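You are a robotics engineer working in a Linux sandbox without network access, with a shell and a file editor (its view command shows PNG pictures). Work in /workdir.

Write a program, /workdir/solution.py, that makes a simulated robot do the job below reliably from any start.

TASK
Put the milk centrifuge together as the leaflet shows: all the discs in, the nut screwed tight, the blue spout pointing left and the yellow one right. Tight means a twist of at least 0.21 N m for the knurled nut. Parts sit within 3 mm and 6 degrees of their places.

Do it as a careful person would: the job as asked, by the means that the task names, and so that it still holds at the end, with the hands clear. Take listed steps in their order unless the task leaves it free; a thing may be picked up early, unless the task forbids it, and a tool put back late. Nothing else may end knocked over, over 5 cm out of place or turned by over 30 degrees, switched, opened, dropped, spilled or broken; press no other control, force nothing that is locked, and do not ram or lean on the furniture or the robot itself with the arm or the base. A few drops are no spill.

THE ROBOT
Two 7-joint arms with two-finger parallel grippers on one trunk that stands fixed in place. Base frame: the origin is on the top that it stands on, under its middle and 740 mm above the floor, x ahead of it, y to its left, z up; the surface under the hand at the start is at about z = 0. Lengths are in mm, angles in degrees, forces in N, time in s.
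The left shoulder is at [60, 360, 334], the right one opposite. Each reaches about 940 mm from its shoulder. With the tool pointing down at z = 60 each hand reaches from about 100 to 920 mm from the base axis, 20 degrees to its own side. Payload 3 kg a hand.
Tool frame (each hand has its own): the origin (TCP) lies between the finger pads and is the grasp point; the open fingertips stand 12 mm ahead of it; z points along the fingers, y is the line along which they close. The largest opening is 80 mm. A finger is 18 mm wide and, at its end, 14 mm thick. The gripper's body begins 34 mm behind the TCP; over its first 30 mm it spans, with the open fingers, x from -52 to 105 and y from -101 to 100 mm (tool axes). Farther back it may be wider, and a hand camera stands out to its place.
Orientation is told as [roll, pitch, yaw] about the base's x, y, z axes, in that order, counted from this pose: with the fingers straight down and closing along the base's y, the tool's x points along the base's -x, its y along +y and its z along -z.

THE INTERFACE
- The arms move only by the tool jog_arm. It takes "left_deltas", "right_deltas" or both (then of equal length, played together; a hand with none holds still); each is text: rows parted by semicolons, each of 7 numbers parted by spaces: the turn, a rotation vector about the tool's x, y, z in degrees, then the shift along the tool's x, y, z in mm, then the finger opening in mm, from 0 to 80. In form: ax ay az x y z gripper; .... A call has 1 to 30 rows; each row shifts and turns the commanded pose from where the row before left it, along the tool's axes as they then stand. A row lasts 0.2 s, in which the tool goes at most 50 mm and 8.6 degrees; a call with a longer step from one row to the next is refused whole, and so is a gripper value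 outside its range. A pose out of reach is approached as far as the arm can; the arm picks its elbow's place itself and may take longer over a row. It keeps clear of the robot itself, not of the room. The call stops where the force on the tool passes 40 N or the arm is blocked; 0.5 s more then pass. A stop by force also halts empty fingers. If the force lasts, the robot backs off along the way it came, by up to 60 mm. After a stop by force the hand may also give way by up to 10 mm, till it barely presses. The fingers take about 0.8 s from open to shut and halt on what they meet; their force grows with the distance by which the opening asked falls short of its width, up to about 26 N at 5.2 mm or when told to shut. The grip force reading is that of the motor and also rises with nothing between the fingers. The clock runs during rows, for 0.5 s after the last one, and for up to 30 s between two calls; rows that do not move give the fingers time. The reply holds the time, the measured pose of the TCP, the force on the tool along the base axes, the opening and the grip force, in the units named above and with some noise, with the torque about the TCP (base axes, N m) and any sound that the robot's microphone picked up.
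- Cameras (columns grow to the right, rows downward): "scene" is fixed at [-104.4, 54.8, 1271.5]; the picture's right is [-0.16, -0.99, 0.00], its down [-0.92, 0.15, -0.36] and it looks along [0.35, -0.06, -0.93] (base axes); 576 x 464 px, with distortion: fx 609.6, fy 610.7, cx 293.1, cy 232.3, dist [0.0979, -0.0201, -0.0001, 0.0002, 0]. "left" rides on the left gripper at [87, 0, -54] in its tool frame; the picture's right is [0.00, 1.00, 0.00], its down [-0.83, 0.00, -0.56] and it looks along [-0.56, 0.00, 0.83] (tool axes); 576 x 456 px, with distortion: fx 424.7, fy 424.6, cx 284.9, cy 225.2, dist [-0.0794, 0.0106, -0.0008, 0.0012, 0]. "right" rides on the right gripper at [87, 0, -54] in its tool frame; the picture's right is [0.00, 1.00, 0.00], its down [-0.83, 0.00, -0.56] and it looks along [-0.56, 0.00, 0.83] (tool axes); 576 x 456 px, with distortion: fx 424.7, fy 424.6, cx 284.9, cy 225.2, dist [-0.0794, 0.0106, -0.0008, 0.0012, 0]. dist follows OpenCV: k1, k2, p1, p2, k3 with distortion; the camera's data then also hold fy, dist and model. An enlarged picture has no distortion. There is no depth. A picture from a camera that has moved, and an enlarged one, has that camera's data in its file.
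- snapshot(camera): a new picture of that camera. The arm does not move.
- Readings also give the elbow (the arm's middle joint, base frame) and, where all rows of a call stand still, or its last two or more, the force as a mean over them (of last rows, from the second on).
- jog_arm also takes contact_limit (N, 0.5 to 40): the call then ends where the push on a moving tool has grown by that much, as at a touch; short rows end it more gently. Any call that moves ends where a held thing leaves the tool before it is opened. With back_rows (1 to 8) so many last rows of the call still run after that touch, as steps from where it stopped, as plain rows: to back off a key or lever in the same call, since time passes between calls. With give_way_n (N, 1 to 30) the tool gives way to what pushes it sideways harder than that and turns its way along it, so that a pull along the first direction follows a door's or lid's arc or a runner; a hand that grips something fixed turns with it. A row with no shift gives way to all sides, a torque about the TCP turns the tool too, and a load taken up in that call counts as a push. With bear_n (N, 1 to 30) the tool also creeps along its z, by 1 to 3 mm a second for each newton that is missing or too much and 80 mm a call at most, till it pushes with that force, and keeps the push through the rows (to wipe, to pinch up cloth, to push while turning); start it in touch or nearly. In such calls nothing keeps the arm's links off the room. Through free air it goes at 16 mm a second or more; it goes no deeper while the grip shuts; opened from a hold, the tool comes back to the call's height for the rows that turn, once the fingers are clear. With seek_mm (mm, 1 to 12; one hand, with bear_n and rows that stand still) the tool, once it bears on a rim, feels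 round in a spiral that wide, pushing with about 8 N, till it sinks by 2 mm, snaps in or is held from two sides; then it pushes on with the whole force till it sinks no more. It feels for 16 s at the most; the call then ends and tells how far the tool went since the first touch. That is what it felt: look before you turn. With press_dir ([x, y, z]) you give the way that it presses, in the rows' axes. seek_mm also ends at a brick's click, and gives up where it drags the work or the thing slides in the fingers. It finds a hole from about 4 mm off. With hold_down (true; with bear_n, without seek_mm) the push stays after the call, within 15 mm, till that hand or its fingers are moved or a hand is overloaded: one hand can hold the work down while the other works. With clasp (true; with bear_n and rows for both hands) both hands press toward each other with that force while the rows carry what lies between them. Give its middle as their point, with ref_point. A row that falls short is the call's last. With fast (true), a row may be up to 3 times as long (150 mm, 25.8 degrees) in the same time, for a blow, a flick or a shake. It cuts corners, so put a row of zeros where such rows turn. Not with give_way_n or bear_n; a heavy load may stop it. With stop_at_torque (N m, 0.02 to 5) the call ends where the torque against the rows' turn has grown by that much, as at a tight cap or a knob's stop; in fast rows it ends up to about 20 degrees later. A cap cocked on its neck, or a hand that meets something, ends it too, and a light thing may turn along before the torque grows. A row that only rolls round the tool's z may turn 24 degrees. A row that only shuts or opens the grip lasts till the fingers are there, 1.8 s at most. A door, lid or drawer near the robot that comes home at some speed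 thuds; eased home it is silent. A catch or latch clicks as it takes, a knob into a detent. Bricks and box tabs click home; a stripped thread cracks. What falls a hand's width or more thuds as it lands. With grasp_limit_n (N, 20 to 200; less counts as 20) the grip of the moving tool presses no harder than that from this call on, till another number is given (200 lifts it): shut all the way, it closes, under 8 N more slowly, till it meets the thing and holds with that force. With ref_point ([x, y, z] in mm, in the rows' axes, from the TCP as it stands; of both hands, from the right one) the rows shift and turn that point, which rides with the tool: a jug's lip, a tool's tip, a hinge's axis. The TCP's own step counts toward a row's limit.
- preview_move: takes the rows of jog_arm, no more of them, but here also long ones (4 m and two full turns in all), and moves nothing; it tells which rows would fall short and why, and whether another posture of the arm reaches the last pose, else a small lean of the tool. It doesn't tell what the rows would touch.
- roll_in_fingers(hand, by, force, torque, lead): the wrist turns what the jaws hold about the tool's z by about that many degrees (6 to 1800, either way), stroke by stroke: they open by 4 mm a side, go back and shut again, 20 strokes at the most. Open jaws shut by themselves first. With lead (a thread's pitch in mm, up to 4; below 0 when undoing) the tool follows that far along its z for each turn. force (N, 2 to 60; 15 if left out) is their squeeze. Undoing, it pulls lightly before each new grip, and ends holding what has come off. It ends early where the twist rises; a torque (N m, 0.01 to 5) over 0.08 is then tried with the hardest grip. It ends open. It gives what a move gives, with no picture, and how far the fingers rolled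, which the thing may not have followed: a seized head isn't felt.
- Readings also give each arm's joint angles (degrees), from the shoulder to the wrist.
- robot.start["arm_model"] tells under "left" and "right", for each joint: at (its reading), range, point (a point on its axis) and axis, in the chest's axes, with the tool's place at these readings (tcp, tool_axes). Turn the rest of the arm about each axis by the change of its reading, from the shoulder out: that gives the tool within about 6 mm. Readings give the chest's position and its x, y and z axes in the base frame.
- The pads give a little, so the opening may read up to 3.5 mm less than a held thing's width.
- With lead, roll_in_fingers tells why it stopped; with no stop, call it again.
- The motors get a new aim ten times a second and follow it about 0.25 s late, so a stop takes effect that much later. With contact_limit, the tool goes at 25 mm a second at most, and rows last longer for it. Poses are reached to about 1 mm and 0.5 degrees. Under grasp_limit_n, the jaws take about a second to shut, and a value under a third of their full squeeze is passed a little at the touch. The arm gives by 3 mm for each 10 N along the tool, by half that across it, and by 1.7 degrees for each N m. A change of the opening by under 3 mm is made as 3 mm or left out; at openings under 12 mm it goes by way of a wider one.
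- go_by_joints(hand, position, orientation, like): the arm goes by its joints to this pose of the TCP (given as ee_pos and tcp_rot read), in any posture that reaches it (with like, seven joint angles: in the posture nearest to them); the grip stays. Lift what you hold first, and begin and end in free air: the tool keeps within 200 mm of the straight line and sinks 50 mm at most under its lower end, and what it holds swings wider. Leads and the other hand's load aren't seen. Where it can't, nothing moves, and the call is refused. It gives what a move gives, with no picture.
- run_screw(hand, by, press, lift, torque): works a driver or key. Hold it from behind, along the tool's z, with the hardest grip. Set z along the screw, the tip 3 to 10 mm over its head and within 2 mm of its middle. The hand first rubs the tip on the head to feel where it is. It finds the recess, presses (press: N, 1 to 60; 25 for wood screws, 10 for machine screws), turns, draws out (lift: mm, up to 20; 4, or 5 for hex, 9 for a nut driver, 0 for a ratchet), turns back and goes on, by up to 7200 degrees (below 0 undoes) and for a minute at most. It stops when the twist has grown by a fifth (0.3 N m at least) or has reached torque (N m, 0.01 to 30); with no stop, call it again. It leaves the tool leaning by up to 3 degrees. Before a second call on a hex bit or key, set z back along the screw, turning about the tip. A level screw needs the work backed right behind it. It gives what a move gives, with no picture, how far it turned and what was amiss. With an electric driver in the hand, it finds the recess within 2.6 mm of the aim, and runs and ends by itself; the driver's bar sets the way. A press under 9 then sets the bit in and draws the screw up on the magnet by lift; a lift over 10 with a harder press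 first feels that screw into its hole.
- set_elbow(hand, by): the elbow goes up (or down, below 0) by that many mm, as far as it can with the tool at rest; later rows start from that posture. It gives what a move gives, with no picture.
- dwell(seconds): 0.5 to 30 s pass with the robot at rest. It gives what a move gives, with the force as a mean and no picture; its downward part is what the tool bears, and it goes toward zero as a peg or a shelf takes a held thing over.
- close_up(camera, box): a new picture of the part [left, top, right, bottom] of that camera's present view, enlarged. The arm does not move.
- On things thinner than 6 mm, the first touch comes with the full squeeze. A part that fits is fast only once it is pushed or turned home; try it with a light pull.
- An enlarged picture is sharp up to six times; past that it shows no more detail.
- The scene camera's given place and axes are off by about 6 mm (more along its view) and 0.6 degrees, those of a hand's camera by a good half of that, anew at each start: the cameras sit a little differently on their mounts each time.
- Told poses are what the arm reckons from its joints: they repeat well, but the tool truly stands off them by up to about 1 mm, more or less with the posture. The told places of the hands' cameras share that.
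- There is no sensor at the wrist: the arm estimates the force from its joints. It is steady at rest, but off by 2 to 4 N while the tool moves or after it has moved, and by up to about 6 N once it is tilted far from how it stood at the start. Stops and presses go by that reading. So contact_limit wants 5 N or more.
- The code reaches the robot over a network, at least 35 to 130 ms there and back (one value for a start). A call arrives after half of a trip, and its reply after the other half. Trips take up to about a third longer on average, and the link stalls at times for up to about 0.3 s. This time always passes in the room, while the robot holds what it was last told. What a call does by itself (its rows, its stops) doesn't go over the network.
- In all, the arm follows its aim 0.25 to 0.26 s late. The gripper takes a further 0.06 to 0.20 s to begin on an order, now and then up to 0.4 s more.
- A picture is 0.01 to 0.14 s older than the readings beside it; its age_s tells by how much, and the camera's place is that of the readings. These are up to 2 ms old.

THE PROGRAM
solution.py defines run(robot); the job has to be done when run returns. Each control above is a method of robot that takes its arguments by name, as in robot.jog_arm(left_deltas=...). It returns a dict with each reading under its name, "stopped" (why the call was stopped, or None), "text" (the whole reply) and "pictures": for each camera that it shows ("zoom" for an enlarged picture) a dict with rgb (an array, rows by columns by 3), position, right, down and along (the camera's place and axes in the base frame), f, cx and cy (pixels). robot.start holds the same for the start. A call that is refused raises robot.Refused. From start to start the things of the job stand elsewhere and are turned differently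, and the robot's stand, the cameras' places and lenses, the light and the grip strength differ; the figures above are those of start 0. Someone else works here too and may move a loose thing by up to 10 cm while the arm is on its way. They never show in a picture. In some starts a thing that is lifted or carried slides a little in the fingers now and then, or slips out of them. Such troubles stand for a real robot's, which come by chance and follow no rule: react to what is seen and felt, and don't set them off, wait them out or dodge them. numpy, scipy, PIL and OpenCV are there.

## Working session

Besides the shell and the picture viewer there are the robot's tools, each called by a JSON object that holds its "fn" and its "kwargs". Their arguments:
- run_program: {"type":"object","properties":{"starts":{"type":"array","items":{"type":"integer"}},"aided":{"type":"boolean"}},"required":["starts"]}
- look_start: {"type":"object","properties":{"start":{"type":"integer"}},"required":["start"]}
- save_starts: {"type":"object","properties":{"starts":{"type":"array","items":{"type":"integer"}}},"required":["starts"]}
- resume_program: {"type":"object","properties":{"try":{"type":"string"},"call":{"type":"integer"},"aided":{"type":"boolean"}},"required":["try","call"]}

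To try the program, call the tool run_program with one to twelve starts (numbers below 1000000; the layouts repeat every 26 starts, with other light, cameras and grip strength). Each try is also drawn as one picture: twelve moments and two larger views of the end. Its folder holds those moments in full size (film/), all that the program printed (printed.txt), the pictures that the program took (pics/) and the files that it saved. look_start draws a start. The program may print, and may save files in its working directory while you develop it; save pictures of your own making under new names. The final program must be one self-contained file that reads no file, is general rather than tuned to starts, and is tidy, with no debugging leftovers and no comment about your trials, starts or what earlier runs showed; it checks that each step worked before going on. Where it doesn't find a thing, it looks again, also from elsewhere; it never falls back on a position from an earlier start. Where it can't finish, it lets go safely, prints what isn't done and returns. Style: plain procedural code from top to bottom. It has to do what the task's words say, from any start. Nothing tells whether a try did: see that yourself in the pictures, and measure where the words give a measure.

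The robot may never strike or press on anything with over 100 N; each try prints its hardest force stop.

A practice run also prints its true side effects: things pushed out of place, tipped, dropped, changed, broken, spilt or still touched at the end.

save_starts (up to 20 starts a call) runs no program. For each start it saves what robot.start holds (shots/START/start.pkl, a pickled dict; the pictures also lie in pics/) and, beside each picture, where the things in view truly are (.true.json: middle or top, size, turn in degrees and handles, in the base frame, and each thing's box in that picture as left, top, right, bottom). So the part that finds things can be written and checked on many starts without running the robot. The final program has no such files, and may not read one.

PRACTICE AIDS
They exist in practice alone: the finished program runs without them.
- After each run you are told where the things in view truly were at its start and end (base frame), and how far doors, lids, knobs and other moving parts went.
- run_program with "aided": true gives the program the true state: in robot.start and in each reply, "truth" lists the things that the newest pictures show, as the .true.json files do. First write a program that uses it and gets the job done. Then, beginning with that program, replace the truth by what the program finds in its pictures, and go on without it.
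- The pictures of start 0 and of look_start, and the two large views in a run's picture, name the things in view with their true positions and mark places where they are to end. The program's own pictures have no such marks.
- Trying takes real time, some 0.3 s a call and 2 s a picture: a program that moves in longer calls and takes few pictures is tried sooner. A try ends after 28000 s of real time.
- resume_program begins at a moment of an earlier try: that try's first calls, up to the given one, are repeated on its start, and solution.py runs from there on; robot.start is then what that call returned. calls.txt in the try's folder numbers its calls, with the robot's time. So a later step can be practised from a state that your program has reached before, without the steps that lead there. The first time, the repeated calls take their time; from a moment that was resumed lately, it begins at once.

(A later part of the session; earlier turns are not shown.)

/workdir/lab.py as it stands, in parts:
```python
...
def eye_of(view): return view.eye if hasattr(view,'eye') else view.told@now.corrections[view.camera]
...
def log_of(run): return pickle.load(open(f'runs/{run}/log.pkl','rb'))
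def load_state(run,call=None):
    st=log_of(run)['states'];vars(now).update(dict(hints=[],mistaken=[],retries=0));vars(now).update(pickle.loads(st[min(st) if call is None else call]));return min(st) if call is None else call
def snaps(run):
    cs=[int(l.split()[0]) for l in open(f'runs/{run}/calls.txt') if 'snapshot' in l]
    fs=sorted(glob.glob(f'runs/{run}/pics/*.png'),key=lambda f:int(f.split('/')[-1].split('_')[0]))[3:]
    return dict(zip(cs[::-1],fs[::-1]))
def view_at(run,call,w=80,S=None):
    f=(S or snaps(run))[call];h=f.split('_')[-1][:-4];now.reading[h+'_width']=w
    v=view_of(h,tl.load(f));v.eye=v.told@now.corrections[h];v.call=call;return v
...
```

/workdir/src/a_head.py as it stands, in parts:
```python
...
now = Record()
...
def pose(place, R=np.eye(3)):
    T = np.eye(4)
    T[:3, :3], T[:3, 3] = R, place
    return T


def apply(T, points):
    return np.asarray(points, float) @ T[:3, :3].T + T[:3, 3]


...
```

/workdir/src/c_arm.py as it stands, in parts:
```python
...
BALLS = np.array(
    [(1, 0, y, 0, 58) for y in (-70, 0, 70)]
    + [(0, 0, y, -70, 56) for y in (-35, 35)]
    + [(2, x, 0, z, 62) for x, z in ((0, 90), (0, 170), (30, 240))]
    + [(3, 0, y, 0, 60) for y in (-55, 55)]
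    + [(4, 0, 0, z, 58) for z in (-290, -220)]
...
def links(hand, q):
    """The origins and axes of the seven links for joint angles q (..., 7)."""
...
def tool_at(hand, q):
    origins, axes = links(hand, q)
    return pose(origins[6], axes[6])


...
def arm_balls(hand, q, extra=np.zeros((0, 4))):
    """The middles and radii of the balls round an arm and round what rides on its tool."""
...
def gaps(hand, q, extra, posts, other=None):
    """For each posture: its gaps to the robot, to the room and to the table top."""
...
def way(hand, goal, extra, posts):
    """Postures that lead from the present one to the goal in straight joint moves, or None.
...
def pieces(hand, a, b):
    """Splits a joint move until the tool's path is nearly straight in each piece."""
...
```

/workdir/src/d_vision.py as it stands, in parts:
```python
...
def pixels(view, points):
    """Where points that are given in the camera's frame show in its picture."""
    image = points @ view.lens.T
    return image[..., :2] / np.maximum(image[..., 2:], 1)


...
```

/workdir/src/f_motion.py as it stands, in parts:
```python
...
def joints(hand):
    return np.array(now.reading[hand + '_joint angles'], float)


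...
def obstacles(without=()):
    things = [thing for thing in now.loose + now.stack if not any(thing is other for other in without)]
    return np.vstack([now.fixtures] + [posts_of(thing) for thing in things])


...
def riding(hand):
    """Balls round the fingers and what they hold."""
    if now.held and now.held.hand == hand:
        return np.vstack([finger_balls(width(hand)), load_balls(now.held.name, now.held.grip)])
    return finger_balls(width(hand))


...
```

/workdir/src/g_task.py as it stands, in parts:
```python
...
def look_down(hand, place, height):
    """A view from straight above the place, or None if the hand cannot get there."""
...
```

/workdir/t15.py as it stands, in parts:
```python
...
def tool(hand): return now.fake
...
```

```bash
cd /workdir; cut -c1-230 runs/018_start2/notes.txt | sed -n 15,140p
```

```text
443|552|684 place nut [  60.6   -6.8   -5.5  148.2   -1.1   38.6 -139. ] 52.52
447|557|693 in hand nut same 0.42 slid 0.41 [-0.3  0.   0.2] [-0.  0.  0.] 29.00
447|557|694 under [ 0.1 -0.  95.5] 0.41
449|558|696 in hand nut same 0.44 slid 0.43 [-0.4  0.   0.3] [-0. -0. -0.] 29.00
455|564|704    lower stopped in row 5 (right hand): the force on the tool passed  3.45
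455|564|704 lowered [0.3 2.4 9.5] home 10.00 [2.0, 1.4, 1.8]
455|564|704 begin tq 0.380 0.060 -0.110 F [2.0, 1.4, 1.8] w 29.00 [310.    0.6 171.3] [  57.5   -2.4   -2.3  149.2    0.2   32.7 -140. ]
456|565|705 pressed tq 0.390 0.050 -0.100 F [1.5, 1.3, 4.3] w 29.00 [310.    0.5 171.3] [  57.5   -2.4   -2.3  149.2    0.2   32.7 -140.1]
457|568|710 fast None 219.90 tq -0.130 0.180 -0.030 F [-3.8, 6.0, 2.8] w 29.00 [308.9   0.6 170.4] [ 47.5  -2.3   8.  149.1   0.6  32.8  79.9]
458|570|712 open tq 0.060 0.070 0.000 F [0.9, -0.3, 1.9] w 41.90 [308.9   0.6 170.3] [ 47.4  -2.3   8.  149.1   0.5  32.9  80. ]
460|572|715 nut at 310.60 0.09 155.76 0.37 total 219.90
462|575|717 shut tq -0.040 -0.050 -0.100 F [0.5, 0.5, 0.1] w 28.60 [310.    0.6 169.7] [  50.    -2.1    5.3  149.1    0.4   32.6 -140. ]
463|578|723 STOPPED jog_arm stopped in row 10 (right hand): the torque grew by the amount asked; the commanded pose is now the measured one
463|578|723 fast stopped in row 10 (right hand): the torque grew by the amount asked; the commanded pose is now the measured one 188.20 tq 0.100 -0.080 -0.040 F [1.1, -0.2, 1.5] w 28.30 [309.2   0.2 168.7] [ 42.4  -2.2  13.  149.3
464|580|725 open tq 0.100 -0.120 -0.070 F [0.4, -0.3, 1.6] w 42.10 [309.2   0.2 168.7] [ 42.4  -2.2  13.  149.3   1.   32.3  47.8]
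466|582|728 nut at 310.37 0.34 155.13 0.36 total 408.10
468|584|731 shut tq -0.130 -0.100 -0.110 F [0.4, -0.6, 0.7] w 28.60 [310.6   0.6 168.6] [  45.1   -1.9   10.2  149.     0.8   32.4 -139.9]
469|588|740 fast None 219.80 tq -0.050 0.200 -0.040 F [-4.6, 0.0, 0.9] w 28.30 [308.7   0.8 168.1] [ 37.4  -2.1  18.3 149.2   0.9  32.4  80.2]
470|590|741 open tq 0.180 0.190 0.000 F [1.2, -1.6, 0.8] w 42.10 [308.7   0.8 168.1] [ 37.4  -2.1  18.2 149.2   1.   32.4  80.1]
472|593|744 nut at 310.72 0.33 154.19 0.34 total 627.90
474|595|746 shut tq -0.060 0.000 -0.070 F [0.1, 3.1, 1.1] w 29.00 [310.4   0.6 168.3] [  41.2   -2.    14.1  149.2    1.3   32.2 -140.6]
475|596|748 STOPPED jog_arm stopped in row 5 (right hand): the torque grew by the amount asked; the commanded pose is now the measured one
475|596|748 fast stopped in row 5 (right hand): the torque grew by the amount asked; the commanded pose is now the measured one 75.70 tq -0.110 0.040 -0.020 F [0.2, 0.9, 0.2] w 28.80 [309.7  -0.5 168. ] [ 38.6  -2.2  16.7 149.5   
476|598|750 open tq -0.070 0.020 -0.040 F [0.5, 0.9, 0.2] w 41.80 [309.8  -0.5 168. ] [ 38.6  -2.2  16.7 149.4   2.2  32.  -65.6]
478|600|752 nut at 310.48 0.33 153.93 0.40 total 703.60
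480|602|754 shut tq 0.060 0.030 -0.150 F [-0.2, -0.9, -0.9] w 28.40 [310.6   0.6 167.4] [  40.1   -2.    15.2  149.3    1.4   31.8 -140.5]
481|604|758 STOPPED jog_arm stopped in row 5 (right hand): the torque grew by the amount asked; the commanded pose is now the measured one
481|604|758 fast stopped in row 5 (right hand): the torque grew by the amount asked; the commanded pose is now the measured one 67.40 tq 0.080 0.150 -0.040 F [1.6, -1.1, 0.4] w 28.30 [309.8  -0.5 167.1] [ 37.8  -2.1  17.5 149.5   
482|605|760 open tq 0.110 0.080 -0.020 F [1.2, -0.6, 0.6] w 42.30 [309.7  -0.5 167.1] [ 37.8  -2.1  17.5 149.5   1.3  31.8 -72.7]
484|606|761 nut at 310.81 0.55 153.55 0.37 total 771.00
486|609|764 shut tq -0.020 0.000 -0.040 F [0.5, 1.2, 2.1] w 28.40 [310.5   0.7 167.7] [  39.1   -1.8   16.2  148.9    1.5   32.7 -140.6]
487|612|768 fast None 220.00 tq -0.010 0.040 -0.130 F [-0.9, 0.9, 0.9] w 28.30 [308.7   0.7 166.8] [ 33.   -1.9  22.6 149.1   1.3  32.5  79.8]
488|613|770 open tq -0.020 0.080 -0.130 F [1.5, 0.3, 0.9] w 42.10 [309.8   0.4 167.8] [ 33.   -2.   22.5 149.1   1.7  32.5  79.3]
490|616|773 nut at 310.66 0.60 152.57 0.34 total 991.00
492|618|775 shut tq -0.240 0.010 -0.030 F [0.5, 1.4, 1.0] w 29.00 [310.3   0.5 166.9] [  36.9   -1.9   18.5  149.1    1.4   32.2 -140.7]
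493|621|780 fast None 220.20 tq 0.140 0.070 -0.090 F [-1.8, 0.2, 1.4] w 28.80 [308.8   0.5 166.2] [ 30.9  -1.9  24.6 149.2   1.8  32.2  79.4]
494|622|781 open tq 0.030 0.070 -0.100 F [1.7, 0.4, 1.8] w 41.80 [310.    0.3 166.1] [ 30.9  -1.9  24.5 149.4   2.4  31.6  78.8]
496|625|784 nut at 310.55 0.28 151.80 0.38 total 1211.20
498|628|787 shut tq -0.030 -0.090 -0.070 F [0.2, -0.3, -0.2] w 28.80 [309.3   0.3 165.9] [  35.2   -2.    20.2  149.7    1.6   31.2 -140.7]
499|629|789 STOPPED jog_arm stopped in row 4 (right hand): the torque grew by the amount asked; the commanded pose is now the measured one
499|629|789 fast stopped in row 4 (right hand): the torque grew by the amount asked; the commanded pose is now the measured one 43.60 tq 0.030 0.060 -0.130 F [1.6, -0.4, 0.9] w 28.80 [309.4   0.4 165.8] [ 34.   -1.9  21.5 149.5   
500|630|790 open tq -0.010 0.050 -0.140 F [1.5, -0.2, 0.7] w 41.80 [309.4   0.4 165.7] [ 34.   -1.9  21.5 149.5   1.6  31.6 -97.1]
502|631|792 nut at 310.53 0.30 151.43 0.37 total 1254.80
504|633|795 shut tq 0.010 0.010 -0.170 F [1.8, 0.3, 0.5] w 28.40 [309.7   0.4 165.6] [  34.9   -1.8   20.5  149.5    2.2   31.4 -141.2]
505|634|797 STOPPED jog_arm stopped in row 3 (right hand): the torque grew by the amount asked; the commanded pose is now the measured one
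505|634|797 fast stopped in row 3 (right hand): the torque grew by the amount asked; the commanded pose is now the measured one 27.30 tq -0.020 -0.040 -0.060 F [0.8, 0.1, 0.8] w 28.30 [309.6   0.2 165.5] [  34.1   -1.8   21.3  149
506|636|798 open tq 0.020 0.010 -0.080 F [0.8, 0.5, 1.0] w 42.10 [309.6   0.2 165.5] [  34.1   -1.8   21.3  149.4    2.    31.7 -113.4]
508|637|800 nut at 310.66 0.25 151.30 0.37 total 1282.10
510|639|802 shut tq -0.050 -0.120 -0.060 F [0.5, 0.7, 1.3] w 28.30 [310.3   0.4 165.2] [  34.6   -1.7   20.8  149.3    1.6   31.6 -140.8]
511|643|810 fast None 220.00 tq 0.080 0.000 -0.110 F [-4.5, 1.2, 0.1] w 28.30 [308.5   0.6 164.4] [ 29.4  -1.6  26.2 149.2   1.8  31.9  79.2]
512|645|812 open tq 0.080 -0.020 -0.110 F [0.4, -0.2, 0.4] w 42.10 [308.5   0.6 164.4] [ 29.4  -1.6  26.2 149.2   1.8  31.9  79.4]
514|647|814 nut at 310.75 0.34 150.41 0.39 total 1502.10
516|650|817 shut tq 0.000 -0.030 -0.070 F [0.3, 0.4, 1.8] w 29.00 [310.1   0.6 163.9] [  33.6   -1.5   21.8  149.4    1.2   31.2 -140.3]
517|652|822 STOPPED jog_arm stopped in row 7 (right hand): the torque grew by the amount asked; the commanded pose is now the measured one
517|652|822 fast stopped in row 7 (right hand): the torque grew by the amount asked; the commanded pose is now the measured one 117.40 tq -0.140 0.110 0.000 F [1.5, 0.8, 1.0] w 29.00 [309.6  -0.5 163.4] [ 31.1  -1.5  24.3 149.4   
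518|653|823 open tq -0.110 0.130 0.000 F [1.7, 1.2, 1.0] w 41.90 [309.6  -0.5 163.4] [ 31.1  -1.5  24.4 149.4   0.9  31.6 -22.6]
520|655|825 nut at 310.68 0.22 149.91 0.37 total 1619.50
522|658|829 shut tq -0.040 0.140 -0.050 F [2.0, -1.8, 1.8] w 28.80 [309.7   0.3 163.2] [  33.1   -1.3   22.3  149.2    1.6   31.7 -140.5]
523|659|833   slow None 20.00 tq -0.100 0.070 -0.050 F [1.8, -0.1, 0.3] w 28.80 [309.7   0.2 163.1] [  32.7   -1.3   22.7  149.3    1.5   31.5 -120.5]
524|661|837   slow None 39.80 tq -0.200 0.190 0.020 F [2.4, 1.1, -0.7] w 28.80 [309.6   0.1 163. ] [  32.3   -1.4   23.1  149.4    1.2   31.2 -100.4]
525|662|841   slow None 60.10 tq -0.050 0.060 -0.120 F [0.9, 0.3, 1.3] w 28.60 [309.6   0.  163. ] [ 31.9  -1.4  23.5 149.4   1.5  31.3 -80.3]
526|664|844   slow None 80.00 tq -0.150 0.070 -0.130 F [2.2, 0.9, 1.8] w 28.60 [309.5   0.  162.9] [ 31.5  -1.4  23.9 149.5   1.8  31.3 -60.7]
527|665|848   slow None 100.10 tq 0.040 0.000 -0.040 F [0.8, -2.7, 2.8] w 28.60 [309.5   0.1 162.9] [ 31.1  -1.4  24.3 149.4   1.9  31.3 -40.7]
528|667|852   slow None 120.10 tq 0.060 0.010 -0.070 F [0.7, -0.6, 0.1] w 28.60 [309.4   0.1 162.8] [ 30.7  -1.4  24.7 149.5   1.3  31.1 -20.1]
529|669|856   slow None 140.10 tq -0.290 -0.010 -0.040 F [1.6, 2.6, 1.6] w 28.30 [309.3   0.1 162.7] [ 30.3  -1.4  25.1 149.5   1.3  31.2   0. ]
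530|670|861   slow None 159.80 tq -0.070 0.120 -0.090 F [1.6, 1.2, 1.2] w 28.30 [309.3   0.2 162.7] [ 29.9  -1.3  25.5 149.3   1.1  31.5  19.8]
531|672|866   slow None 180.00 tq -0.390 -0.030 -0.020 F [1.3, 1.6, 1.7] w 28.30 [309.5   0.3 162.6] [ 29.6  -1.3  25.9 149.3   1.1  31.4  40. ]
532|673|870   slow None 199.90 tq -0.040 0.140 -0.130 F [2.2, 0.9, 1.1] w 28.30 [309.5   0.3 162.5] [ 29.2  -1.3  26.3 149.3   1.1  31.5  60. ]
533|675|875   slow None 219.80 tq -0.070 0.000 -0.030 F [-0.1, 1.5, 0.5] w 28.30 [309.5   0.4 162.4] [ 28.8  -1.2  26.7 149.2   1.3  31.6  79.6]
534|676|877 open tq -0.030 -0.110 -0.050 F [-0.2, 0.3, 0.5] w 42.30 [309.5   0.4 162.4] [ 28.8  -1.2  26.7 149.2   1.3  31.6  79.6]
536|679|880 nut at 310.65 0.49 149.13 0.34 total 1839.30
538|681|883 shut tq -0.090 0.130 -0.080 F [1.2, -1.0, 2.0] w 28.80 [309.7   0.6 163.3] [  32.2   -1.4   23.2  149.3    1.7   31.5 -140.9]
539|683|886   slow None 20.20 tq 0.000 -0.060 -0.190 F [0.4, -0.6, 0.9] w 28.80 [309.7   0.5 163.3] [  31.8   -1.4   23.6  149.4    1.5   31.3 -120.5]
540|684|890   slow None 40.20 tq -0.150 0.070 -0.110 F [1.3, 1.8, 0.5] w 28.80 [309.7   0.4 163.2] [  31.4   -1.4   23.9  149.4    1.8   31.4 -100.7]
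541|686|893   slow None 60.40 tq 0.050 -0.040 -0.150 F [1.0, -4.3, 1.8] w 28.80 [309.6   0.3 163.1] [ 31.   -1.5  24.4 149.5   1.4  31.1 -80.2]
542|688|897   slow None 80.50 tq 0.020 0.050 -0.070 F [0.9, -3.6, 1.8] w 28.80 [309.7  -0.  163.2] [ 30.6  -1.5  24.8 149.5   1.3  31.1 -60. ]
543|690|900   slow None 100.50 tq -0.030 0.030 -0.120 F [1.0, -3.1, 2.1] w 28.80 [309.6   0.1 163.1] [ 30.3  -1.5  25.2 149.5   1.1  31.1 -39.8]
544|692|903   slow None 120.50 tq -0.110 -0.010 -0.100 F [0.7, -2.7, 2.0] w 28.80 [309.6   0.2 163.2] [ 29.9  -1.4  25.5 149.3   1.2  31.5 -19.9]
545|693|906   slow None 140.30 tq 0.040 0.050 -0.020 F [0.3, -0.7, 1.3] w 28.80 [309.5   0.2 163.1] [ 29.5  -1.4  25.9 149.5   1.3  31.2  -0.1]
546|695|909   slow None 160.10 tq -0.040 0.180 -0.130 F [2.4, 0.3, 1.5] w 28.80 [309.5   0.3 163. ] [ 29.1  -1.4  26.3 149.4   1.1  31.4  19.9]
547|696|912   slow None 180.30 tq 0.040 0.110 -0.080 F [1.8, 0.2, 2.0] w 28.80 [309.5   0.3 162.9] [ 28.7  -1.3  26.7 149.3   1.1  31.5  40.1]
548|698|914   slow None 200.40 tq 0.000 0.090 -0.130 F [0.5, 0.4, 1.3] w 28.60 [309.5   0.3 162.8] [ 28.4  -1.3  27.1 149.3   1.2  31.5  60. ]
549|700|918   slow None 220.30 tq 0.110 0.100 -0.030 F [2.4, 0.0, 3.0] w 28.60 [309.5   0.4 162.7] [ 28.   -1.3  27.5 149.4   1.1  31.3  80.1]
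550|702|920 open tq 0.150 0.140 0.030 F [2.3, -0.7, 2.7] w 41.80 [309.7   0.5 163.5] [ 28.   -1.4  27.5 149.3   1.1  31.5  80. ]
552|704|922 nut at 310.63 0.30 148.71 0.35 total 2059.60
554|707|925 shut tq -0.050 0.160 -0.020 F [2.3, -1.3, 0.9] w 29.00 [309.9   0.5 162.4] [  31.6   -1.2   23.8  149.4    0.8   31.2 -139.9]
555|708|929   slow None 20.10 tq 0.010 0.210 0.090 F [6.1, -1.7, 1.4] w 29.00 [309.9   0.3 162.3] [  31.2   -1.2   24.1  149.4    0.9   31.2 -120. ]
556|710|932   slow None 39.70 tq 0.080 0.110 0.000 F [2.0, -0.6, 2.4] w 29.00 [309.8   0.1 162. ] [  30.9   -1.3   24.5  149.5    1.    31.1 -100.5]
557|711|936   slow None 59.90 tq 0.090 0.100 -0.030 F [1.4, -3.6, 2.0] w 29.00 [309.6  -0.1 161.9] [ 30.5  -1.3  24.9 149.5   0.9  31.  -80.2]
558|713|939   slow None 80.00 tq 0.020 0.100 -0.090 F [0.3, -2.4, 1.2] w 29.00 [309.5  -0.2 161.9] [ 30.1  -1.3  25.3 149.6   1.2  31.  -60.4]
559|715|946   slow None 100.00 tq -0.140 0.020 -0.090 F [-0.5, -3.0, 0.3] w 29.00 [309.3  -0.2 161.9] [ 29.8  -1.4  25.7 149.6   1.1  30.9 -40.2]
560|717|991   slow None 119.50 tq -0.100 -0.050 0.010 F [0.5, -3.3, 2.2] w 29.00 [309.2  -0.1 161.9] [ 29.4  -1.3  26.1 149.5   1.   31.2 -20.6]
561|719|1043   slow None 139.50 tq -0.240 -0.260 0.090 F [0.8, 1.2, 2.0] w 28.30 [309.5   0.6 162.2] [ 29.   -1.3  26.4 149.5   1.4  31.   -1. ]
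562|720|1076 STOPPED jog_arm stopped in row 4 (right hand): the torque grew by the amount asked; the commanded pose is now the measured one
562|720|1076   slow stopped in row 4 (right hand): the torque grew by the amount asked; the commanded pose is now the measured one 147.70 tq 0.170 0.110 0.070 F [0.8, -0.6, 1.6] w 28.30 [309.7   0.7 162.2] [ 28.8  -1.3  26.6 149.5
563|722|1093 open tq 0.050 0.000 -0.060 F [0.6, -0.4, 1.4] w 42.10 [309.6   0.7 162.2] [ 28.8  -1.2  26.6 149.5   1.   30.9   7.6]
565|724|1095 nut at 310.71 0.40 147.73 0.35 total 2207.30
567|726|1115 shut tq 0.250 -0.060 -0.050 F [2.2, -2.7, 2.8] w 28.40 [311.    0.6 162.2] [  31.    -1.2   24.3  149.4    1.1   30.8 -140.2]
568|727|1135 STOPPED jog_arm stopped in row 2 (right hand): the torque grew by the amount asked; the commanded pose is now the measured one
568|727|1135   slow stopped in row 2 (right hand): the torque grew by the amount asked; the commanded pose is now the measured one 0.00 tq 0.120 -0.060 -0.120 F [-0.7, -0.8, 0.3] w 28.40 [310.7   0.6 162.2] [  31.    -1.2   24.3  
569|729|1153 open tq -0.010 -0.120 -0.260 F [-0.1, -0.2, -0.2] w 42.50 [310.7   0.6 162.2] [  31.    -1.2   24.3  149.4    0.9   30.9 -140. ]
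570|729|1154 nut at 310.65 0.36 147.97 0.37 total 2207.30
572|731|1175 shut tq -0.230 -0.010 -0.130 F [1.4, 0.0, 0.0] w 28.40 [310.1   0.5 161.6] [  31.1   -1.1   24.3  149.4    1.3   31.1 -140.9]
573|732|1199 STOPPED jog_arm stopped in row 2 (right hand): the torque grew by the amount asked; the commanded pose is now the measured one
573|732|1199   slow stopped in row 2 (right hand): the torque grew by the amount asked; the commanded pose is now the measured one 0.20 tq 0.050 0.030 -0.110 F [0.8, -0.6, 1.0] w 28.40 [310.1   0.5 161.6] [  31.1   -1.1   24.3  14
574|733|1211 open tq 0.030 -0.030 -0.100 F [0.5, -0.7, 0.9] w 42.50 [310.1   0.5 161.6] [  31.    -1.1   24.3  149.3    1.1   31.2 -140. ]
576|734|1212 nut at 310.66 0.41 147.96 0.36 total 2207.50
578|736|1237 shut tq 0.050 0.060 0.020 F [1.9, -0.1, 0.8] w 28.30 [310.2   0.5 161.7] [  31.1   -1.1   24.3  149.4    1.2   31.  -140.8]
579|737|1252 STOPPED jog_arm stopped in row 2 (right hand): the torque grew by the amount asked; the commanded pose is now the measured one
579|737|1252   slow stopped in row 2 (right hand): the torque grew by the amount asked; the commanded pose is now the measured one 0.00 tq -0.250 0.120 -0.160 F [1.9, 0.0, 1.2] w 28.30 [310.2   0.5 161.7] [  31.    -1.1   24.3  14
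580|739|1262 open tq -0.110 0.150 -0.170 F [2.0, 0.1, 0.9] w 42.30 [310.2   0.5 161.7] [  31.    -1.1   24.3  149.3    1.    31.1 -140.7]
581|739|1263 nut at 310.75 0.52 148.03 0.35 total 2207.50
583|741|1284 shut tq -0.300 0.100 -0.110 F [2.1, 0.3, 1.1] w 28.30 [310.2   0.5 161.7] [  31.    -1.1   24.3  149.3    1.    31.1 -140.8]
584|742|1298 STOPPED jog_arm stopped in row 2 (right hand): the torque grew by the amount asked; the commanded pose is now the measured one
584|742|1298   slow stopped in row 2 (right hand): the torque grew by the amount asked; the commanded pose is now the measured one 0.70 tq -0.280 0.050 -0.110 F [1.8, 0.6, -0.3] w 28.40 [310.2   0.5 161.7] [  31.    -1.1   24.3  1
585|743|1308 open tq -0.110 0.080 -0.120 F [1.5, 0.3, -0.5] w 42.50 [310.2   0.5 161.7] [  31.    -1.1   24.3  149.3    0.8   31.2 -139.9]
587|744|1309 nut at 310.50 0.63 147.85 0.35 total 2208.20
589|746|1328 shut tq 0.180 0.070 0.070 F [1.5, -1.9, 0.1] w 28.30 [310.4   0.6 161.7] [  31.    -1.1   24.3  149.4    1.    31.  -140.8]
590|747|1343 STOPPED jog_arm stopped in row 2 (right hand): the torque grew by the amount asked; the commanded pose is now the measured one
590|747|1343   slow stopped in row 2 (right hand): the torque grew by the amount asked; the commanded pose is now the measured one 0.90 tq -0.010 0.080 0.090 F [0.5, -0.5, 1.4] w 28.40 [310.3   0.5 161.7] [  31.    -1.1   24.4  14
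591|749|1353 open tq 0.000 0.120 -0.050 F [1.4, -0.2, 1.3] w 42.50 [310.3   0.5 161.7] [  31.    -1.1   24.3  149.3    0.7   31.1 -139.7]
593|750|1354 nut at 310.62 0.35 147.79 0.34 total 2209.10
595|752|1376 shut tq -0.280 0.050 0.000 F [1.6, -0.2, 0.3] w 28.30 [310.3   0.5 161.6] [  31.    -1.1   24.3  149.4    1.5   31.  -141.1]
596|753|1393 STOPPED jog_arm stopped in row 2 (right hand): the torque grew by the amount asked; the commanded pose is now the measured one
596|753|1393   slow stopped in row 2 (right hand): the torque grew by the amount asked; the commanded pose is now the measured one 1.50 tq -0.070 0.080 -0.010 F [1.1, 0.8, -0.1] w 28.40 [310.3   0.5 161.7] [  31.    -1.1   24.3  1
597|754|1403 open tq -0.180 0.060 -0.070 F [1.0, 0.8, 0.0] w 42.50 [310.3   0.5 161.6] [  31.    -1.1   24.3  149.3    1.2   31.1 -139.4]
```

View /workdir/runs/018_start2/film.png

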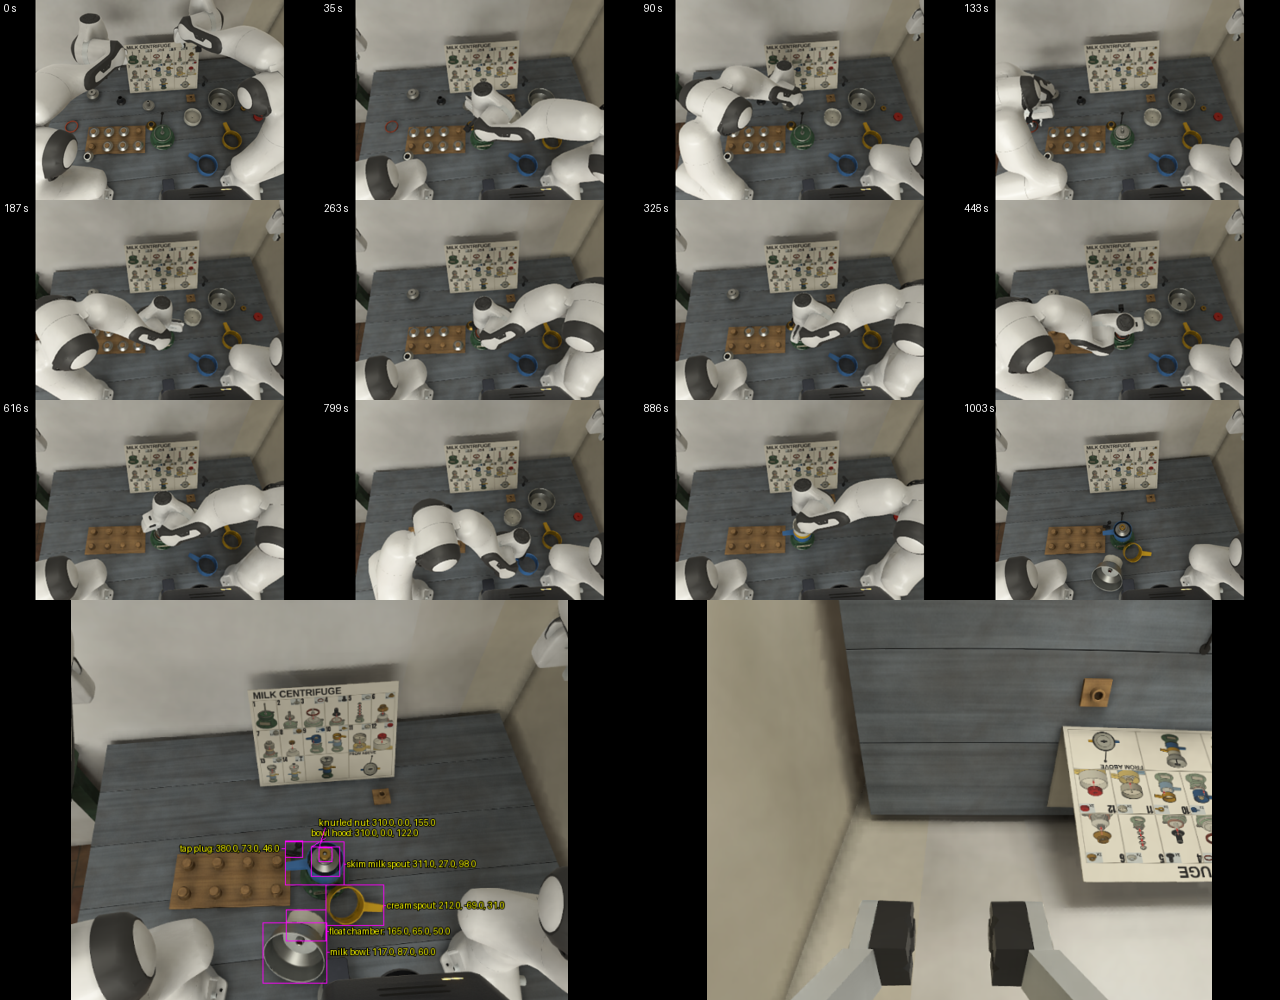

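```bash
cd /workdir && cut -c1-200 runs/018_start2/notes.txt | sed -n '165,400p' | grep -v review
```

```text
634|797|1562 shut 20.90 35.20 [-1.1, -1.3, 1.1]
635|797|1563 gripped [-82.   -1.6  27.1] [ 0.5  0.4 -0.1] 0.55 free [-0.6 -0.2  1.8] [0.1 0.6 0.1] 0.60
638|800|1569 in hand blue spout same 0.70 slid 0.71 [-0.3 -0.4  1.3] [0.2 0.5 0.2] 20.90
638|800|1569 place blue spout [ 41.2 -19.4   7.4 158.5   3.6  40.9 -44. ] 47.50
641|804|1575 in hand blue spout same 0.72 slid 0.75 [-0.4 -0.2  1.5] [0.2 0.5 0.1] 20.90
641|804|1575 under [  0.8   0.5 148. ] 0.00
644|806|1580 in hand blue spout same 0.62 slid 0.67 [ 0.6 -0.3  0.7] [0.  0.6 0.1] 20.90
650|813|1591    lower stopped in row 5 (left hand): the force on the tool changed  2.28
650|813|1591 lowered [ 0.3 -0.1 -0.1] home 0.00 [-0.3, -1.4, 2.2]
654|817|1595 seated blue spout [ 0.9 -0.9  0.6] tilt 0.32 yaw -0.16 0.47
654|817|1595    level [ 0.8 -1.1  0. ] 0.47
654|817|1595 RIGHT
654|817|1595 ===== yellow spout
657|824|1604 plan yellow spout left [69.5 59.2 -0.7 61.7  0.7 59.1 76. ] pitch 0 span 21 95.78 56.37
661|828|1608 measured yellow spout [ 253.9 -372.4   -0.4] [ 0.9  0.6 -0.4] tilt 0.40 0.51
661|828|1608    level [ 253.8 -372.5   -0.1] 0.49
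663|829|1610 measured yellow spout [ 253.8 -372.2   -0.5] [ 0.   0.2 -0.4] tilt 0.70 0.45
663|829|1610    level [ 253.6 -372.3   -0.2] 0.40
666|833|1614    lower  -0.99
666|833|1614 down [-0.2  0.4 -1. ] [0.4, -1.8, 2.1]
667|835|1616 shut 20.30 35.00 [0.1, -2.0, 2.3]
668|835|1616 gripped [83.9  1.1 26.3] [0.3 0.4 0.7] 0.35 free [-0.1  0.2 -0.1] [0.6 0.5 0.3] 0.38
671|838|1622 in hand yellow spout same 0.41 slid 0.41 [-0.3 -0.1  0.2] [-0.2  0.2 -0.1] 20.30
671|838|1622 place yellow spout [ 58.4   2.7   2.2 134.2   0.4  42.7 -29. ] 53.61
674|842|1630 in hand yellow spout same 0.41 slid 0.41 [-0.4 -0.   0.2] [-0.1  0.4 -0. ] 20.30
674|842|1630 under [ 0.5 -0.9 72. ] 0.02
676|844|1633 in hand yellow spout same 0.38 slid 0.40 [-0.5  0.2  0.1] [0.4 1.2 0.2] 20.30
682|850|1644    lower stopped in row 4 (left hand): the force on the tool changed  2.35
682|850|1644 lowered [0.3 0.2 0.3] home 0.00 [0.3, -2.2, 3.4]
686|854|1649 seated yellow spout [ 0.8 -1.  -0.4] tilt 0.39 yaw -1.36 0.47
686|854|1649    level [ 0.7 -0.9 -0.1] 0.45
686|854|1649 RIGHT
686|854|1649 ===== chamber
690|863|1658 plan chamber right [ 22.9   5.9  -1.5 153.1   0.4  21.  -39. ] pitch 0 span 3.40 99.54 40.50
694|868|1662 measured chamber [ 408.7 -184.1   -0.3] [ 0.9  1.  -0.3] tilt 0.07 0.55
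694|868|1662    level [ 408.8 -184.2   -0.2] 0.54
696|869|1664 measured chamber [ 408.6 -184.    -0.1] [-0.2  0.2  0.1] tilt 0.12 0.52
696|869|1664    level [ 408.6 -184.1    0. ] 0.50
700|873|1667    lower  0.80
700|873|1667 down [-0.4  1.   0.8] [1.7, 0.2, -0.6]
701|875|1670 shut 2.00 35.50 [1.5, 0.2, -0.4]
702|875|1670 gripped [-1.2 45.2 39.8] [0.8 1.  0.2] 0.46 free [-0. -0. -0.] [-0.  0.  0.] 0.46
705|878|1676 in hand chamber same 0.41 slid 0.42 [-0.  -0.1  0.1] [ 0.2 -0.1 -0. ] 2.00
705|878|1676 place chamber [ 53.7  -5.5  -3.1 142.   -0.5  43.5 -39. ] 55.68
709|882|1684 in hand chamber same 0.40 slid 0.42 [ 0.1 -0.   0.2] [ 0.   0.1 -0. ] 2.00
709|882|1684 under [  0.1   0.1 117.9] 0.38
711|884|1687 in hand chamber same 0.41 slid 0.42 [ 0.1 -0.1  0. ] [ 0.   0.1 -0. ] 2.00
714|887|1695    lower stopped in row 4 (right hand): the force on the tool changed 2.60
714|887|1695 lowered [0.4 0.1 0.1] home 0.00 [1.1, -0.3, 2.6]
718|892|1700 seated chamber [-1.2 -0.3 -0.1] tilt 0.13 yaw -0.00 0.53
718|892|1700    level [-1.2 -0.2 -0.1] 0.53
718|892|1700 RIGHT
718|892|1700 ===== float
720|895|1704 plan float right [-24.5   5.4  -7.1 159.8   2.6  14.9 -34. ] pitch 0 span 50 93.34 87.46
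724|899|1708 measured float [ 380.3 -562.4   -0.1] [ 0.6 -1.3 -0.1] tilt 0.18 0.52
724|899|1708    level [ 380.2 -562.4   -0. ] 0.52
726|900|1710 measured float [ 380.1 -562.3   -0.6] [-0.1  0.1 -0.6] tilt 0.18 0.51
726|900|1710    level [ 379.9 -562.3   -0.4] 0.48
729|904|1712    lower  0.87
729|904|1712 down [-0.  -0.2  0.9] [0.9, 0.6, 2.3]
730|906|1714 shut 47.70 35.30 [1.0, 0.6, 2.4]
731|906|1715 gripped [ 0.2 -1.2 20. ] [ 0.1 -1.2 -0.3] 0.52 free [-0.1  0.   0.1] [-0.2 -0.   0. ] 0.53
734|909|1721 in hand float same 0.50 slid 0.52 [-0.3 -0.   0.3] [ 0.1 -0.   0. ] 47.70
734|909|1721 place float [ 57.3 -10.6  -1.9 147.1  -0.4  43.  -34. ] 54.86
738|914|1732 in hand float same 0.48 slid 0.53 [-0.5 -0.1  0.4] [ 0.3 -0.   0. ] 47.70
738|914|1732 under [ -0.7  -0.2 149.9] 0.42
740|915|1734 in hand float same 0.45 slid 0.47 [-0.5  0.   0.3] [-0.  -0.3  0. ] 47.70
746|922|1749    lower stopped in row 5 (right hand): the force on the tool changed 3.09
746|922|1749 lowered [0.5 0.6 0.6] home 0.00 [1.4, -0.4, 0.4]
750|926|1755 seated float [-0.7  0.9  0.6] tilt 0.47 yaw -0.00 0.45
750|926|1755    level [-0.7  1.   0.2] 0.42
750|926|1755 RIGHT
750|926|1755 ===== tank
752|930|1760 plan tank right [ -4.   14.3   3.9 130.9  -1.4  44.9 -89. ] pitch 0 span 2.60 101.79 43.26
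756|935|1764 measured tank [ 482. -361.    0.] [ 1.6 -1.   0. ] tilt 0.14 0.51
756|935|1764    level [ 482.1 -361.1    0.1] 0.50
758|936|1766 measured tank [ 482.3 -361.    -0.2] [ 0.2  0.1 -0.4] tilt 0.08 0.43
758|936|1766    level [ 482.4 -361.2   -0.1] 0.43
761|940|1769    lower  0.08
761|940|1769 down [-0.1  0.1  0.1] [0.5, 1.8, 0.9]
762|942|1770 shut 3.10 35.00 [1.4, 1.7, 0.5]
763|942|1771 gripped [-1.1 61.5 79.1] [-0.7 -0.3  0.4] 0.25 free [ 0.3  0.  -0.5] [-1.2 -0.7  0. ] 0.36
766|945|1776 in hand tank same 0.34 slid 0.44 [ 0.8 -0.2 -0.8] [-1.   0.6 -0. ] 3.10
766|945|1776 place tank [ 21.    1.2  35.  122.1  -0.6  65.8 -94. ] 55.48
770|951|1786 in hand tank same 0.38 slid 0.40 [ 0.  -0.  -0.1] [-0.1  0.1  0. ] 3.10
770|951|1786 under [ -1.8   1.1 168.2] 0.41
775|955|1791 in hand tank same 0.38 slid 0.39 [ 0.2 -0.1 -0.2] [-0.1  0.1 -0. ] 3.10
781|961|1801    lower stopped in row 5 (right hand): the force on the tool changed 2.14
781|961|1801 lowered [ 0.2 -0.4 -0.5] home 0.00 [1.3, 1.5, -1.4]
785|966|1806 seated tank [ 0.1 -1.5  0.1] tilt 0.15 yaw 0.00 0.47
785|966|1806    level [ 0.2 -1.5  0.1] 0.46
785|966|1806 RIGHT
785|966|1806 ===== tap
786|970|1810 STOPPED go_by_joints stopped (right hand): the arm was blocked (hand on something outside); the commanded pose is now the measured one
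788|971|1811 plan tap right [  5.   19.6   1.6 122.6  -0.9  37.8 -19. ] pitch 0 span 13 87.12 13.62
793|977|1816 measured tap [ 628.9 -294.7   -0.9] [ 0.4 -0.6 -0.9] tilt 0.00 0.48
793|977|1816    level [ 628.2 -295.    -0.1] 0.46
795|978|1817 measured tap [ 629.3 -294.5   -1.2] [ 1.   0.5 -1.1] tilt 0.00 0.42
795|978|1817    level [ 628.7 -294.7   -0.2] 0.36
799|982|1820    lower  -0.05
799|982|1820 down [-0.   0.3 -0. ] [0.3, 0.7, 1.7]
800|983|1822 shut 13.30 35.10 [0.3, 0.6, 1.7]
801|983|1823 gripped [-0.4 -0.9 79. ] [-0.   0.1 -0. ] 0.29 free [-0.5  0.2  0.9] [-0.5  0.3  0.6] 0.34
804|986|1828 in hand tap same 0.36 slid 0.41 [-1.2 -0.1  1.6] [ 0.   0.2 -0.1] 13.30
804|986|1828 place tap [ 56.  -18.   -0.6 140.2  -0.3  58.  -34. ] 55.06
808|991|1866 in hand tap same 0.27 slid 0.49 [-2.5 -1.8  2.7] [ 1.4 -2.2 -0.3] 13.30
808|991|1866 under [  0.3  -2.3 186.1] 0.04
810|992|1878 in hand tap same 0.45 slid 0.48 [-0.8  0.   1. ] [-0.1 -0.9  0.1] 13.30
813|996|1932    lower  0.17
813|996|1932 lowered [ 0.5 -0.5 -2.3] home 0.00 [2.0, 0.4, 0.1]
817|1000|1946 seated tap [-0.5 -2.8 -1.4] tilt 1.66 yaw -1.21 0.13
817|1000|1946    level [ 1.4 -0.7 -0. ] 0.10
817|1000|1946 WRONG
```

```bash
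cd /workdir && sed -n '780,792p' runs/018_start2/calls.txt; ls runs/018_start2/pics | tail -30 | tr '\n' ' '; cat > t26.py <<'E'
from lab import *
import lab
L=log_of('018_start2');print(sorted(L['states']))
load_state('018_start2',785)
print(joints('right'),joints('left'),tool('right')[:3,3])
def travel(hand,q):
    print('goal',hand,q,tool_at(hand,q)[:3,3])
    route=way(hand,q,riding(hand),obstacles())
    a=joints(hand)
    for g in route:
        for p in pieces(hand,a,g):
            qs=np.linspace(a,p,12)
            print(' piece',p);print(np.column_stack([links(hand,qs)[0][:,6],gaps(hand,qs,riding(hand),obstacles())]));a=p
vars(lab).update(travel=travel,look=lambda h:1)
tap=[t for t in now.loose if t.name=='tap'][0]
look_down('right',tap.pose[:2,3],430)
for v in L['views']:
    if 780<v['call']<800: print(v)
E
python3 t26.py
```

```text
780 959.5 s jog_arm
781 961.4 s jog_arm
782 962.8 s jog_arm
783 964.5 s jog_arm
784 965.5 s jog_arm
785 965.6 s snapshot
786 970.0 s go_by_joints
787 971.4 s go_by_joints
788 971.5 s snapshot
789 974.0 s go_by_joints
790 975.1 s go_by_joints
791 975.2 s preview_move
792 976.6 s jog_arm
809_right.json 809_right.png 811_right.json 811_right.png 816_right.json 816_right.png 819_right.json 819_right.png 823_right.json 823_right.png 828_right.json 828_right.png 838_right.json 838_right.png 841_right.json 841_right.png 846_right.json 846_right.png 848_right.json 848_right.png 855_right.json 855_right.png 858_right.json 858_right.png 862_right.json 862_right.png 864_right.json 864_right.png 871_right.json 871_right.png [423, 617, 654, 686, 718, 750, 785]
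[  8.1  -1.   47.5 119.8   0.8  69.6 -95.5] [-14.2 -28.1  -0.4 105.2  -0.3 102.7 -14.6] [346.5  61.9 318.3]
goal right [  4.3  39.5   1.3  58.    2.6 116.4   6. ] [ 670.3 -293.2  336.9]
 piece [  4.3  39.5   1.3  58.    2.6 116.4   6. ]
[[ 346.4   61.9  318.2  127.3   47.1  303.8]
 [ 388.    50.1  333.   169.5   65.2  318.2]
 [ 430.    32.   344.   181.5   83.9  328.6]
 [ 471.3    8.   351.4  189.4  109.4  335.5]
 [ 510.6  -21.1  355.5  187.1  140.2  339. ]
 [ 546.9  -54.6  356.6  184.2  127.   339.4]
 [ 579.3  -91.6  355.4  180.6   98.8  337.7]
 [ 607.2 -131.1  352.5  176.4   79.9  334.7]
 [ 630.3 -172.1  348.6  171.5   69.4  331.1]
 [ 648.5 -213.5  344.4  166.    43.   327.7]
 [ 661.7 -254.2  340.3  160.2   21.9  325.1]
 [ 670.3 -293.2  336.9  154.1    5.7  323.6]]
{'call': 785, 'camera': 'right', 'width': 11.2, 'joints': array([  8.1,  -1. ,  47.5, 119.8,   0.8,  69.6, -95.5])}
{'call': 788, 'camera': 'right', 'width': 11.2, 'joints': array([ 12. ,  35.9,   0.2,  64.2, -10.8, 112.1, -19.1])}
{'call': 793, 'camera': 'right', 'width': 34.0, 'joints': array([  5.3,  19.7,   1.2, 122.5,  -0.5,  37.9, -19.3])}
{'call': 795, 'camera': 'right', 'width': 34.0, 'joints': array([  5.5,  26.6,   1.1, 122.5,  -1. ,  30.7, -18.9])}
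```

```bash
cd /workdir && cat mont.py | head -20; sed -n '803,812p' runs/018_start2/calls.txt; cat > t27.py <<'E'
from lab import *
run=sys.argv[1];S=snaps(run);ims=[]
for c in map(int,sys.argv[2:]):
    im=np.array(Image.open(S[c]).convert('RGB'));cv2.putText(im,str(c),(5,20),0,0.7,(255,0,255),2);ims.append(im)
while len(ims)%3 and len(ims)>2: ims.append(0*ims[0])
Image.fromarray(np.vstack([np.hstack(ims[k:k+3]) for k in range(0,len(ims),3)])).save('v/s.png')
E
python3 t27.py 018_start2 785 788 793 804 808 810
```

```text
import sys
from PIL import Image
def mont(files,out,cols=2,scale=1.0):
    ims=[Image.open(f).convert('RGB') for f in files]
    ims=[i.resize((int(i.width*scale),int(i.height*scale)),Image.LANCZOS) for i in ims]
    w=max(i.width for i in ims);h=max(i.height for i in ims)
    rows=(len(ims)+cols-1)//cols
    M=Image.new('RGB',(w*cols,h*rows))
    for k,i in enumerate(ims): M.paste(i,((k%cols)*w,(k//cols)*h))
    M.save(out)
if __name__=='__main__':
    mont(sys.argv[4:],sys.argv[1],int(sys.argv[2]),float(sys.argv[3]))
803 986.4 s jog_arm
804 986.5 s snapshot
805 987.5 s go_by_joints
806 989.9 s go_by_joints
807 990.8 s go_by_joints
808 990.8 s snapshot
809 991.9 s jog_arm
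810 992.0 s snapshot
811 992.8 s jog_arm
812 994.6 s jog_arm
```

View /workdir/v/s.png

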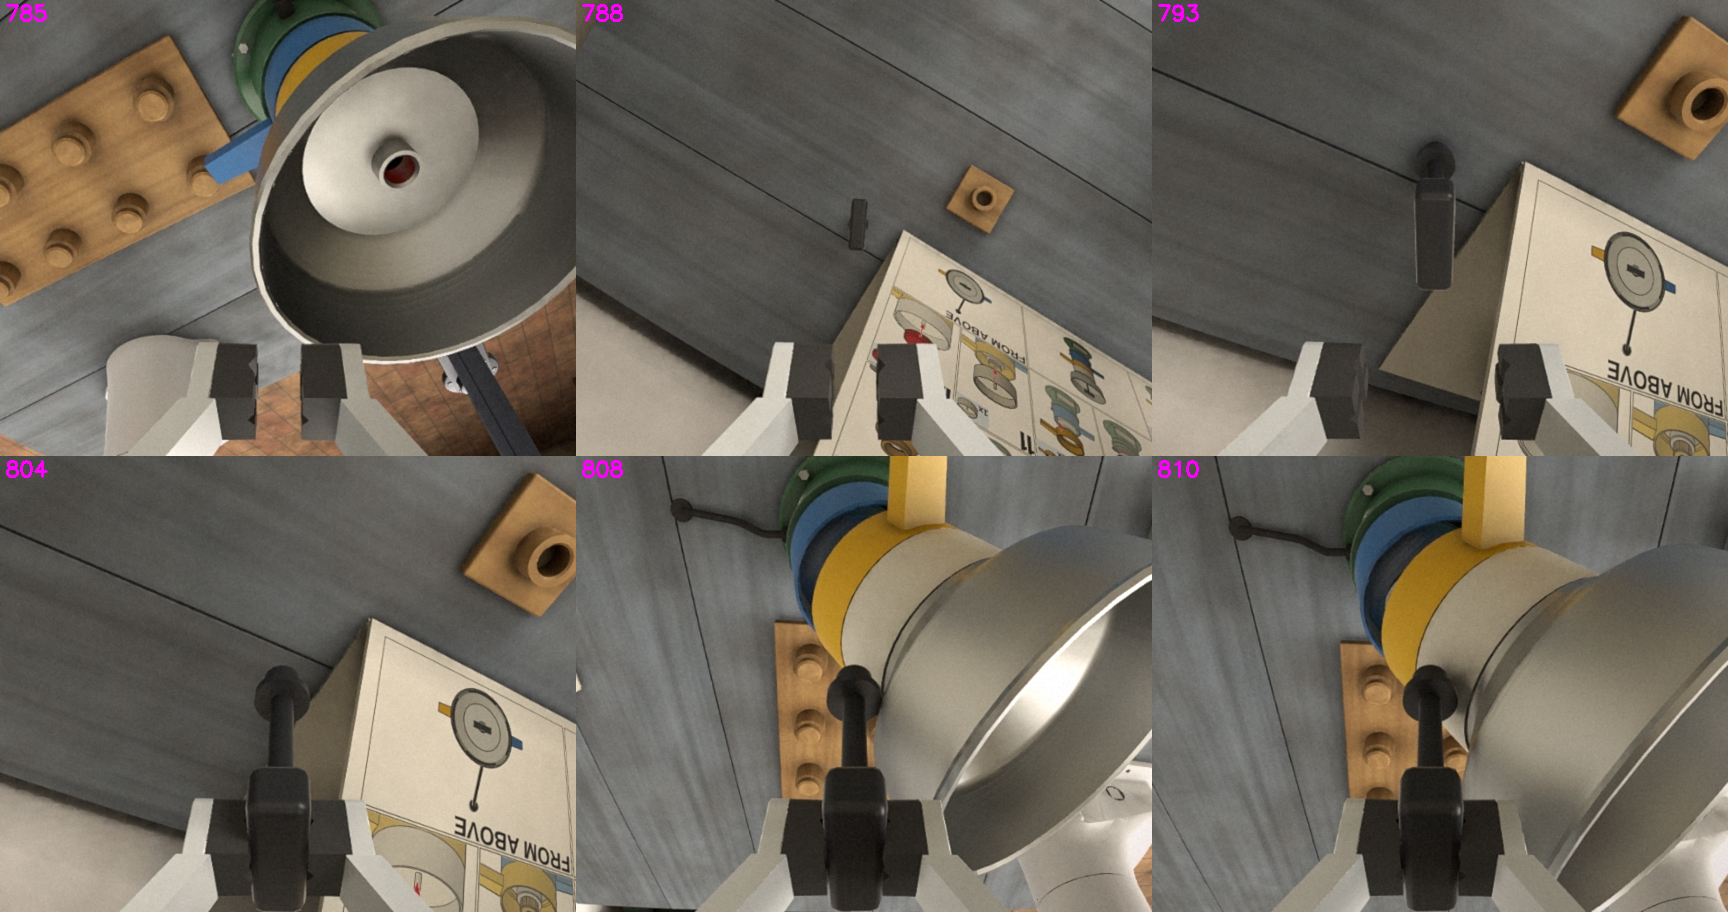

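```bash
cd /workdir && cat > t26.py <<'E'
from lab import *
load_state('018_start2',785)
q=np.array([4.3,39.5,1.3,58.,2.6,116.4,6.])
m,r=arm_balls('right',q,riding('right'))
for i,planes in enumerate(now.solids):
    g=(m@planes[:,:3].T-planes[:,3]).max(-1)-r
    k=g.argmin();print(i,g[k],k,m[k],r[k],BALLS[k] if k<len(BALLS) else None)
def back(v,u,z=0):
    E=eye_of(v);d=E[:3,:3]@np.linalg.inv(v.lens)@np.array([*u,1.]);return E[:3,3]+d*(z-E[2,3])/d[2]
v=view_at('018_start2',788)
for u in ((5,290),(100,348),(230,428)): print(back(v,u))
for u in ((5,305),(100,365),(230,445)): print(back(v,u))
v=view_at('018_start2',804)
for u in ((5,283),(100,312),(170,335)): print(back(v,u))
print(now.leaflet[:3,3],now.machine[:3,3])
E
python3 t26.py; grep -n -i "sound\|heard\|microphone" -r runs/0*/printed.txt | head -5
```

```text
0 5.605873071625865 19 [ 807.4 -293.4  539.6] 47.0 [   6.    0.    0. -245.   47.]
1 220.76079258589158 0 [  65.2 -429.8  334. ] 58.0 [  1.   0. -70.   0.  58.]
2 73.10557865530728 37 [ 729.2 -305.2  363.1] 18.0 [  6. -34. -12. -55.  18.]
3 329.6835153265423 57 [ 681.8 -275.6  345.7] 8.0 None
4 313.25559276908945 45 [ 670.  -308.8  328.3] 5.0 None
[ 830.4 -505.4    0. ]
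[ 833.  -391.5    0. ]
[ 837.  -234.7    0. ]
[ 843.7 -497.7    0. ]
[ 848.1 -382.7    0. ]
[ 852.2 -225.8    0. ]
[ 785.8 -411.4    0. ]
[ 785.2 -352.     0. ]
[ 786.3 -303.4    0. ]
[614.9 -42.3   0. ] [309.3  -0.4   0. ]
```

```bash
cd /workdir && cat > t26.py <<'E'
from lab import *
load_state('018_start2',785)
ims=[]
for c in (788,793,804):
    v=view_at('018_start2',c);im=np.clip(v.rgb*1.3,0,255).astype(np.uint8)
    for x,col in ((786,(255,0,0)),(820,(0,255,0)),(860,(0,0,255))):
        for u in pixels(v,apply(np.linalg.inv(eye_of(v)),[(x,y,0) for y in range(-700,0,15)])): cv2.circle(im,tuple(int(a) for a in u),1,col,-1)
    ims.append(im);print(eye_of(v)[:3,3])
Image.fromarray(np.hstack(ims)).save('v/s.png')
E
python3 t26.py; cat runs/018_start2/pics/841_right.json | head -c 600
```

```text
[ 626.8 -293.7  435.8]
[ 547.2 -334.5  201.8]
[ 547.  -334.1  202.6]
{"position": [628.1, -294.1, 430.3], "right": [-0.5025, 0.8646, 0.0007], "down": [0.8646, 0.5024, 0.0063], "along": [0.0051, 0.0038, -1.0], "f": 424.7, "cx": 284.9, "cy": 225.2, "fy": 424.6, "dist": [-0.0794, 0.0106, -0.0008, 0.0012, 0], "model": "radial", "age_s": 0.025}
```

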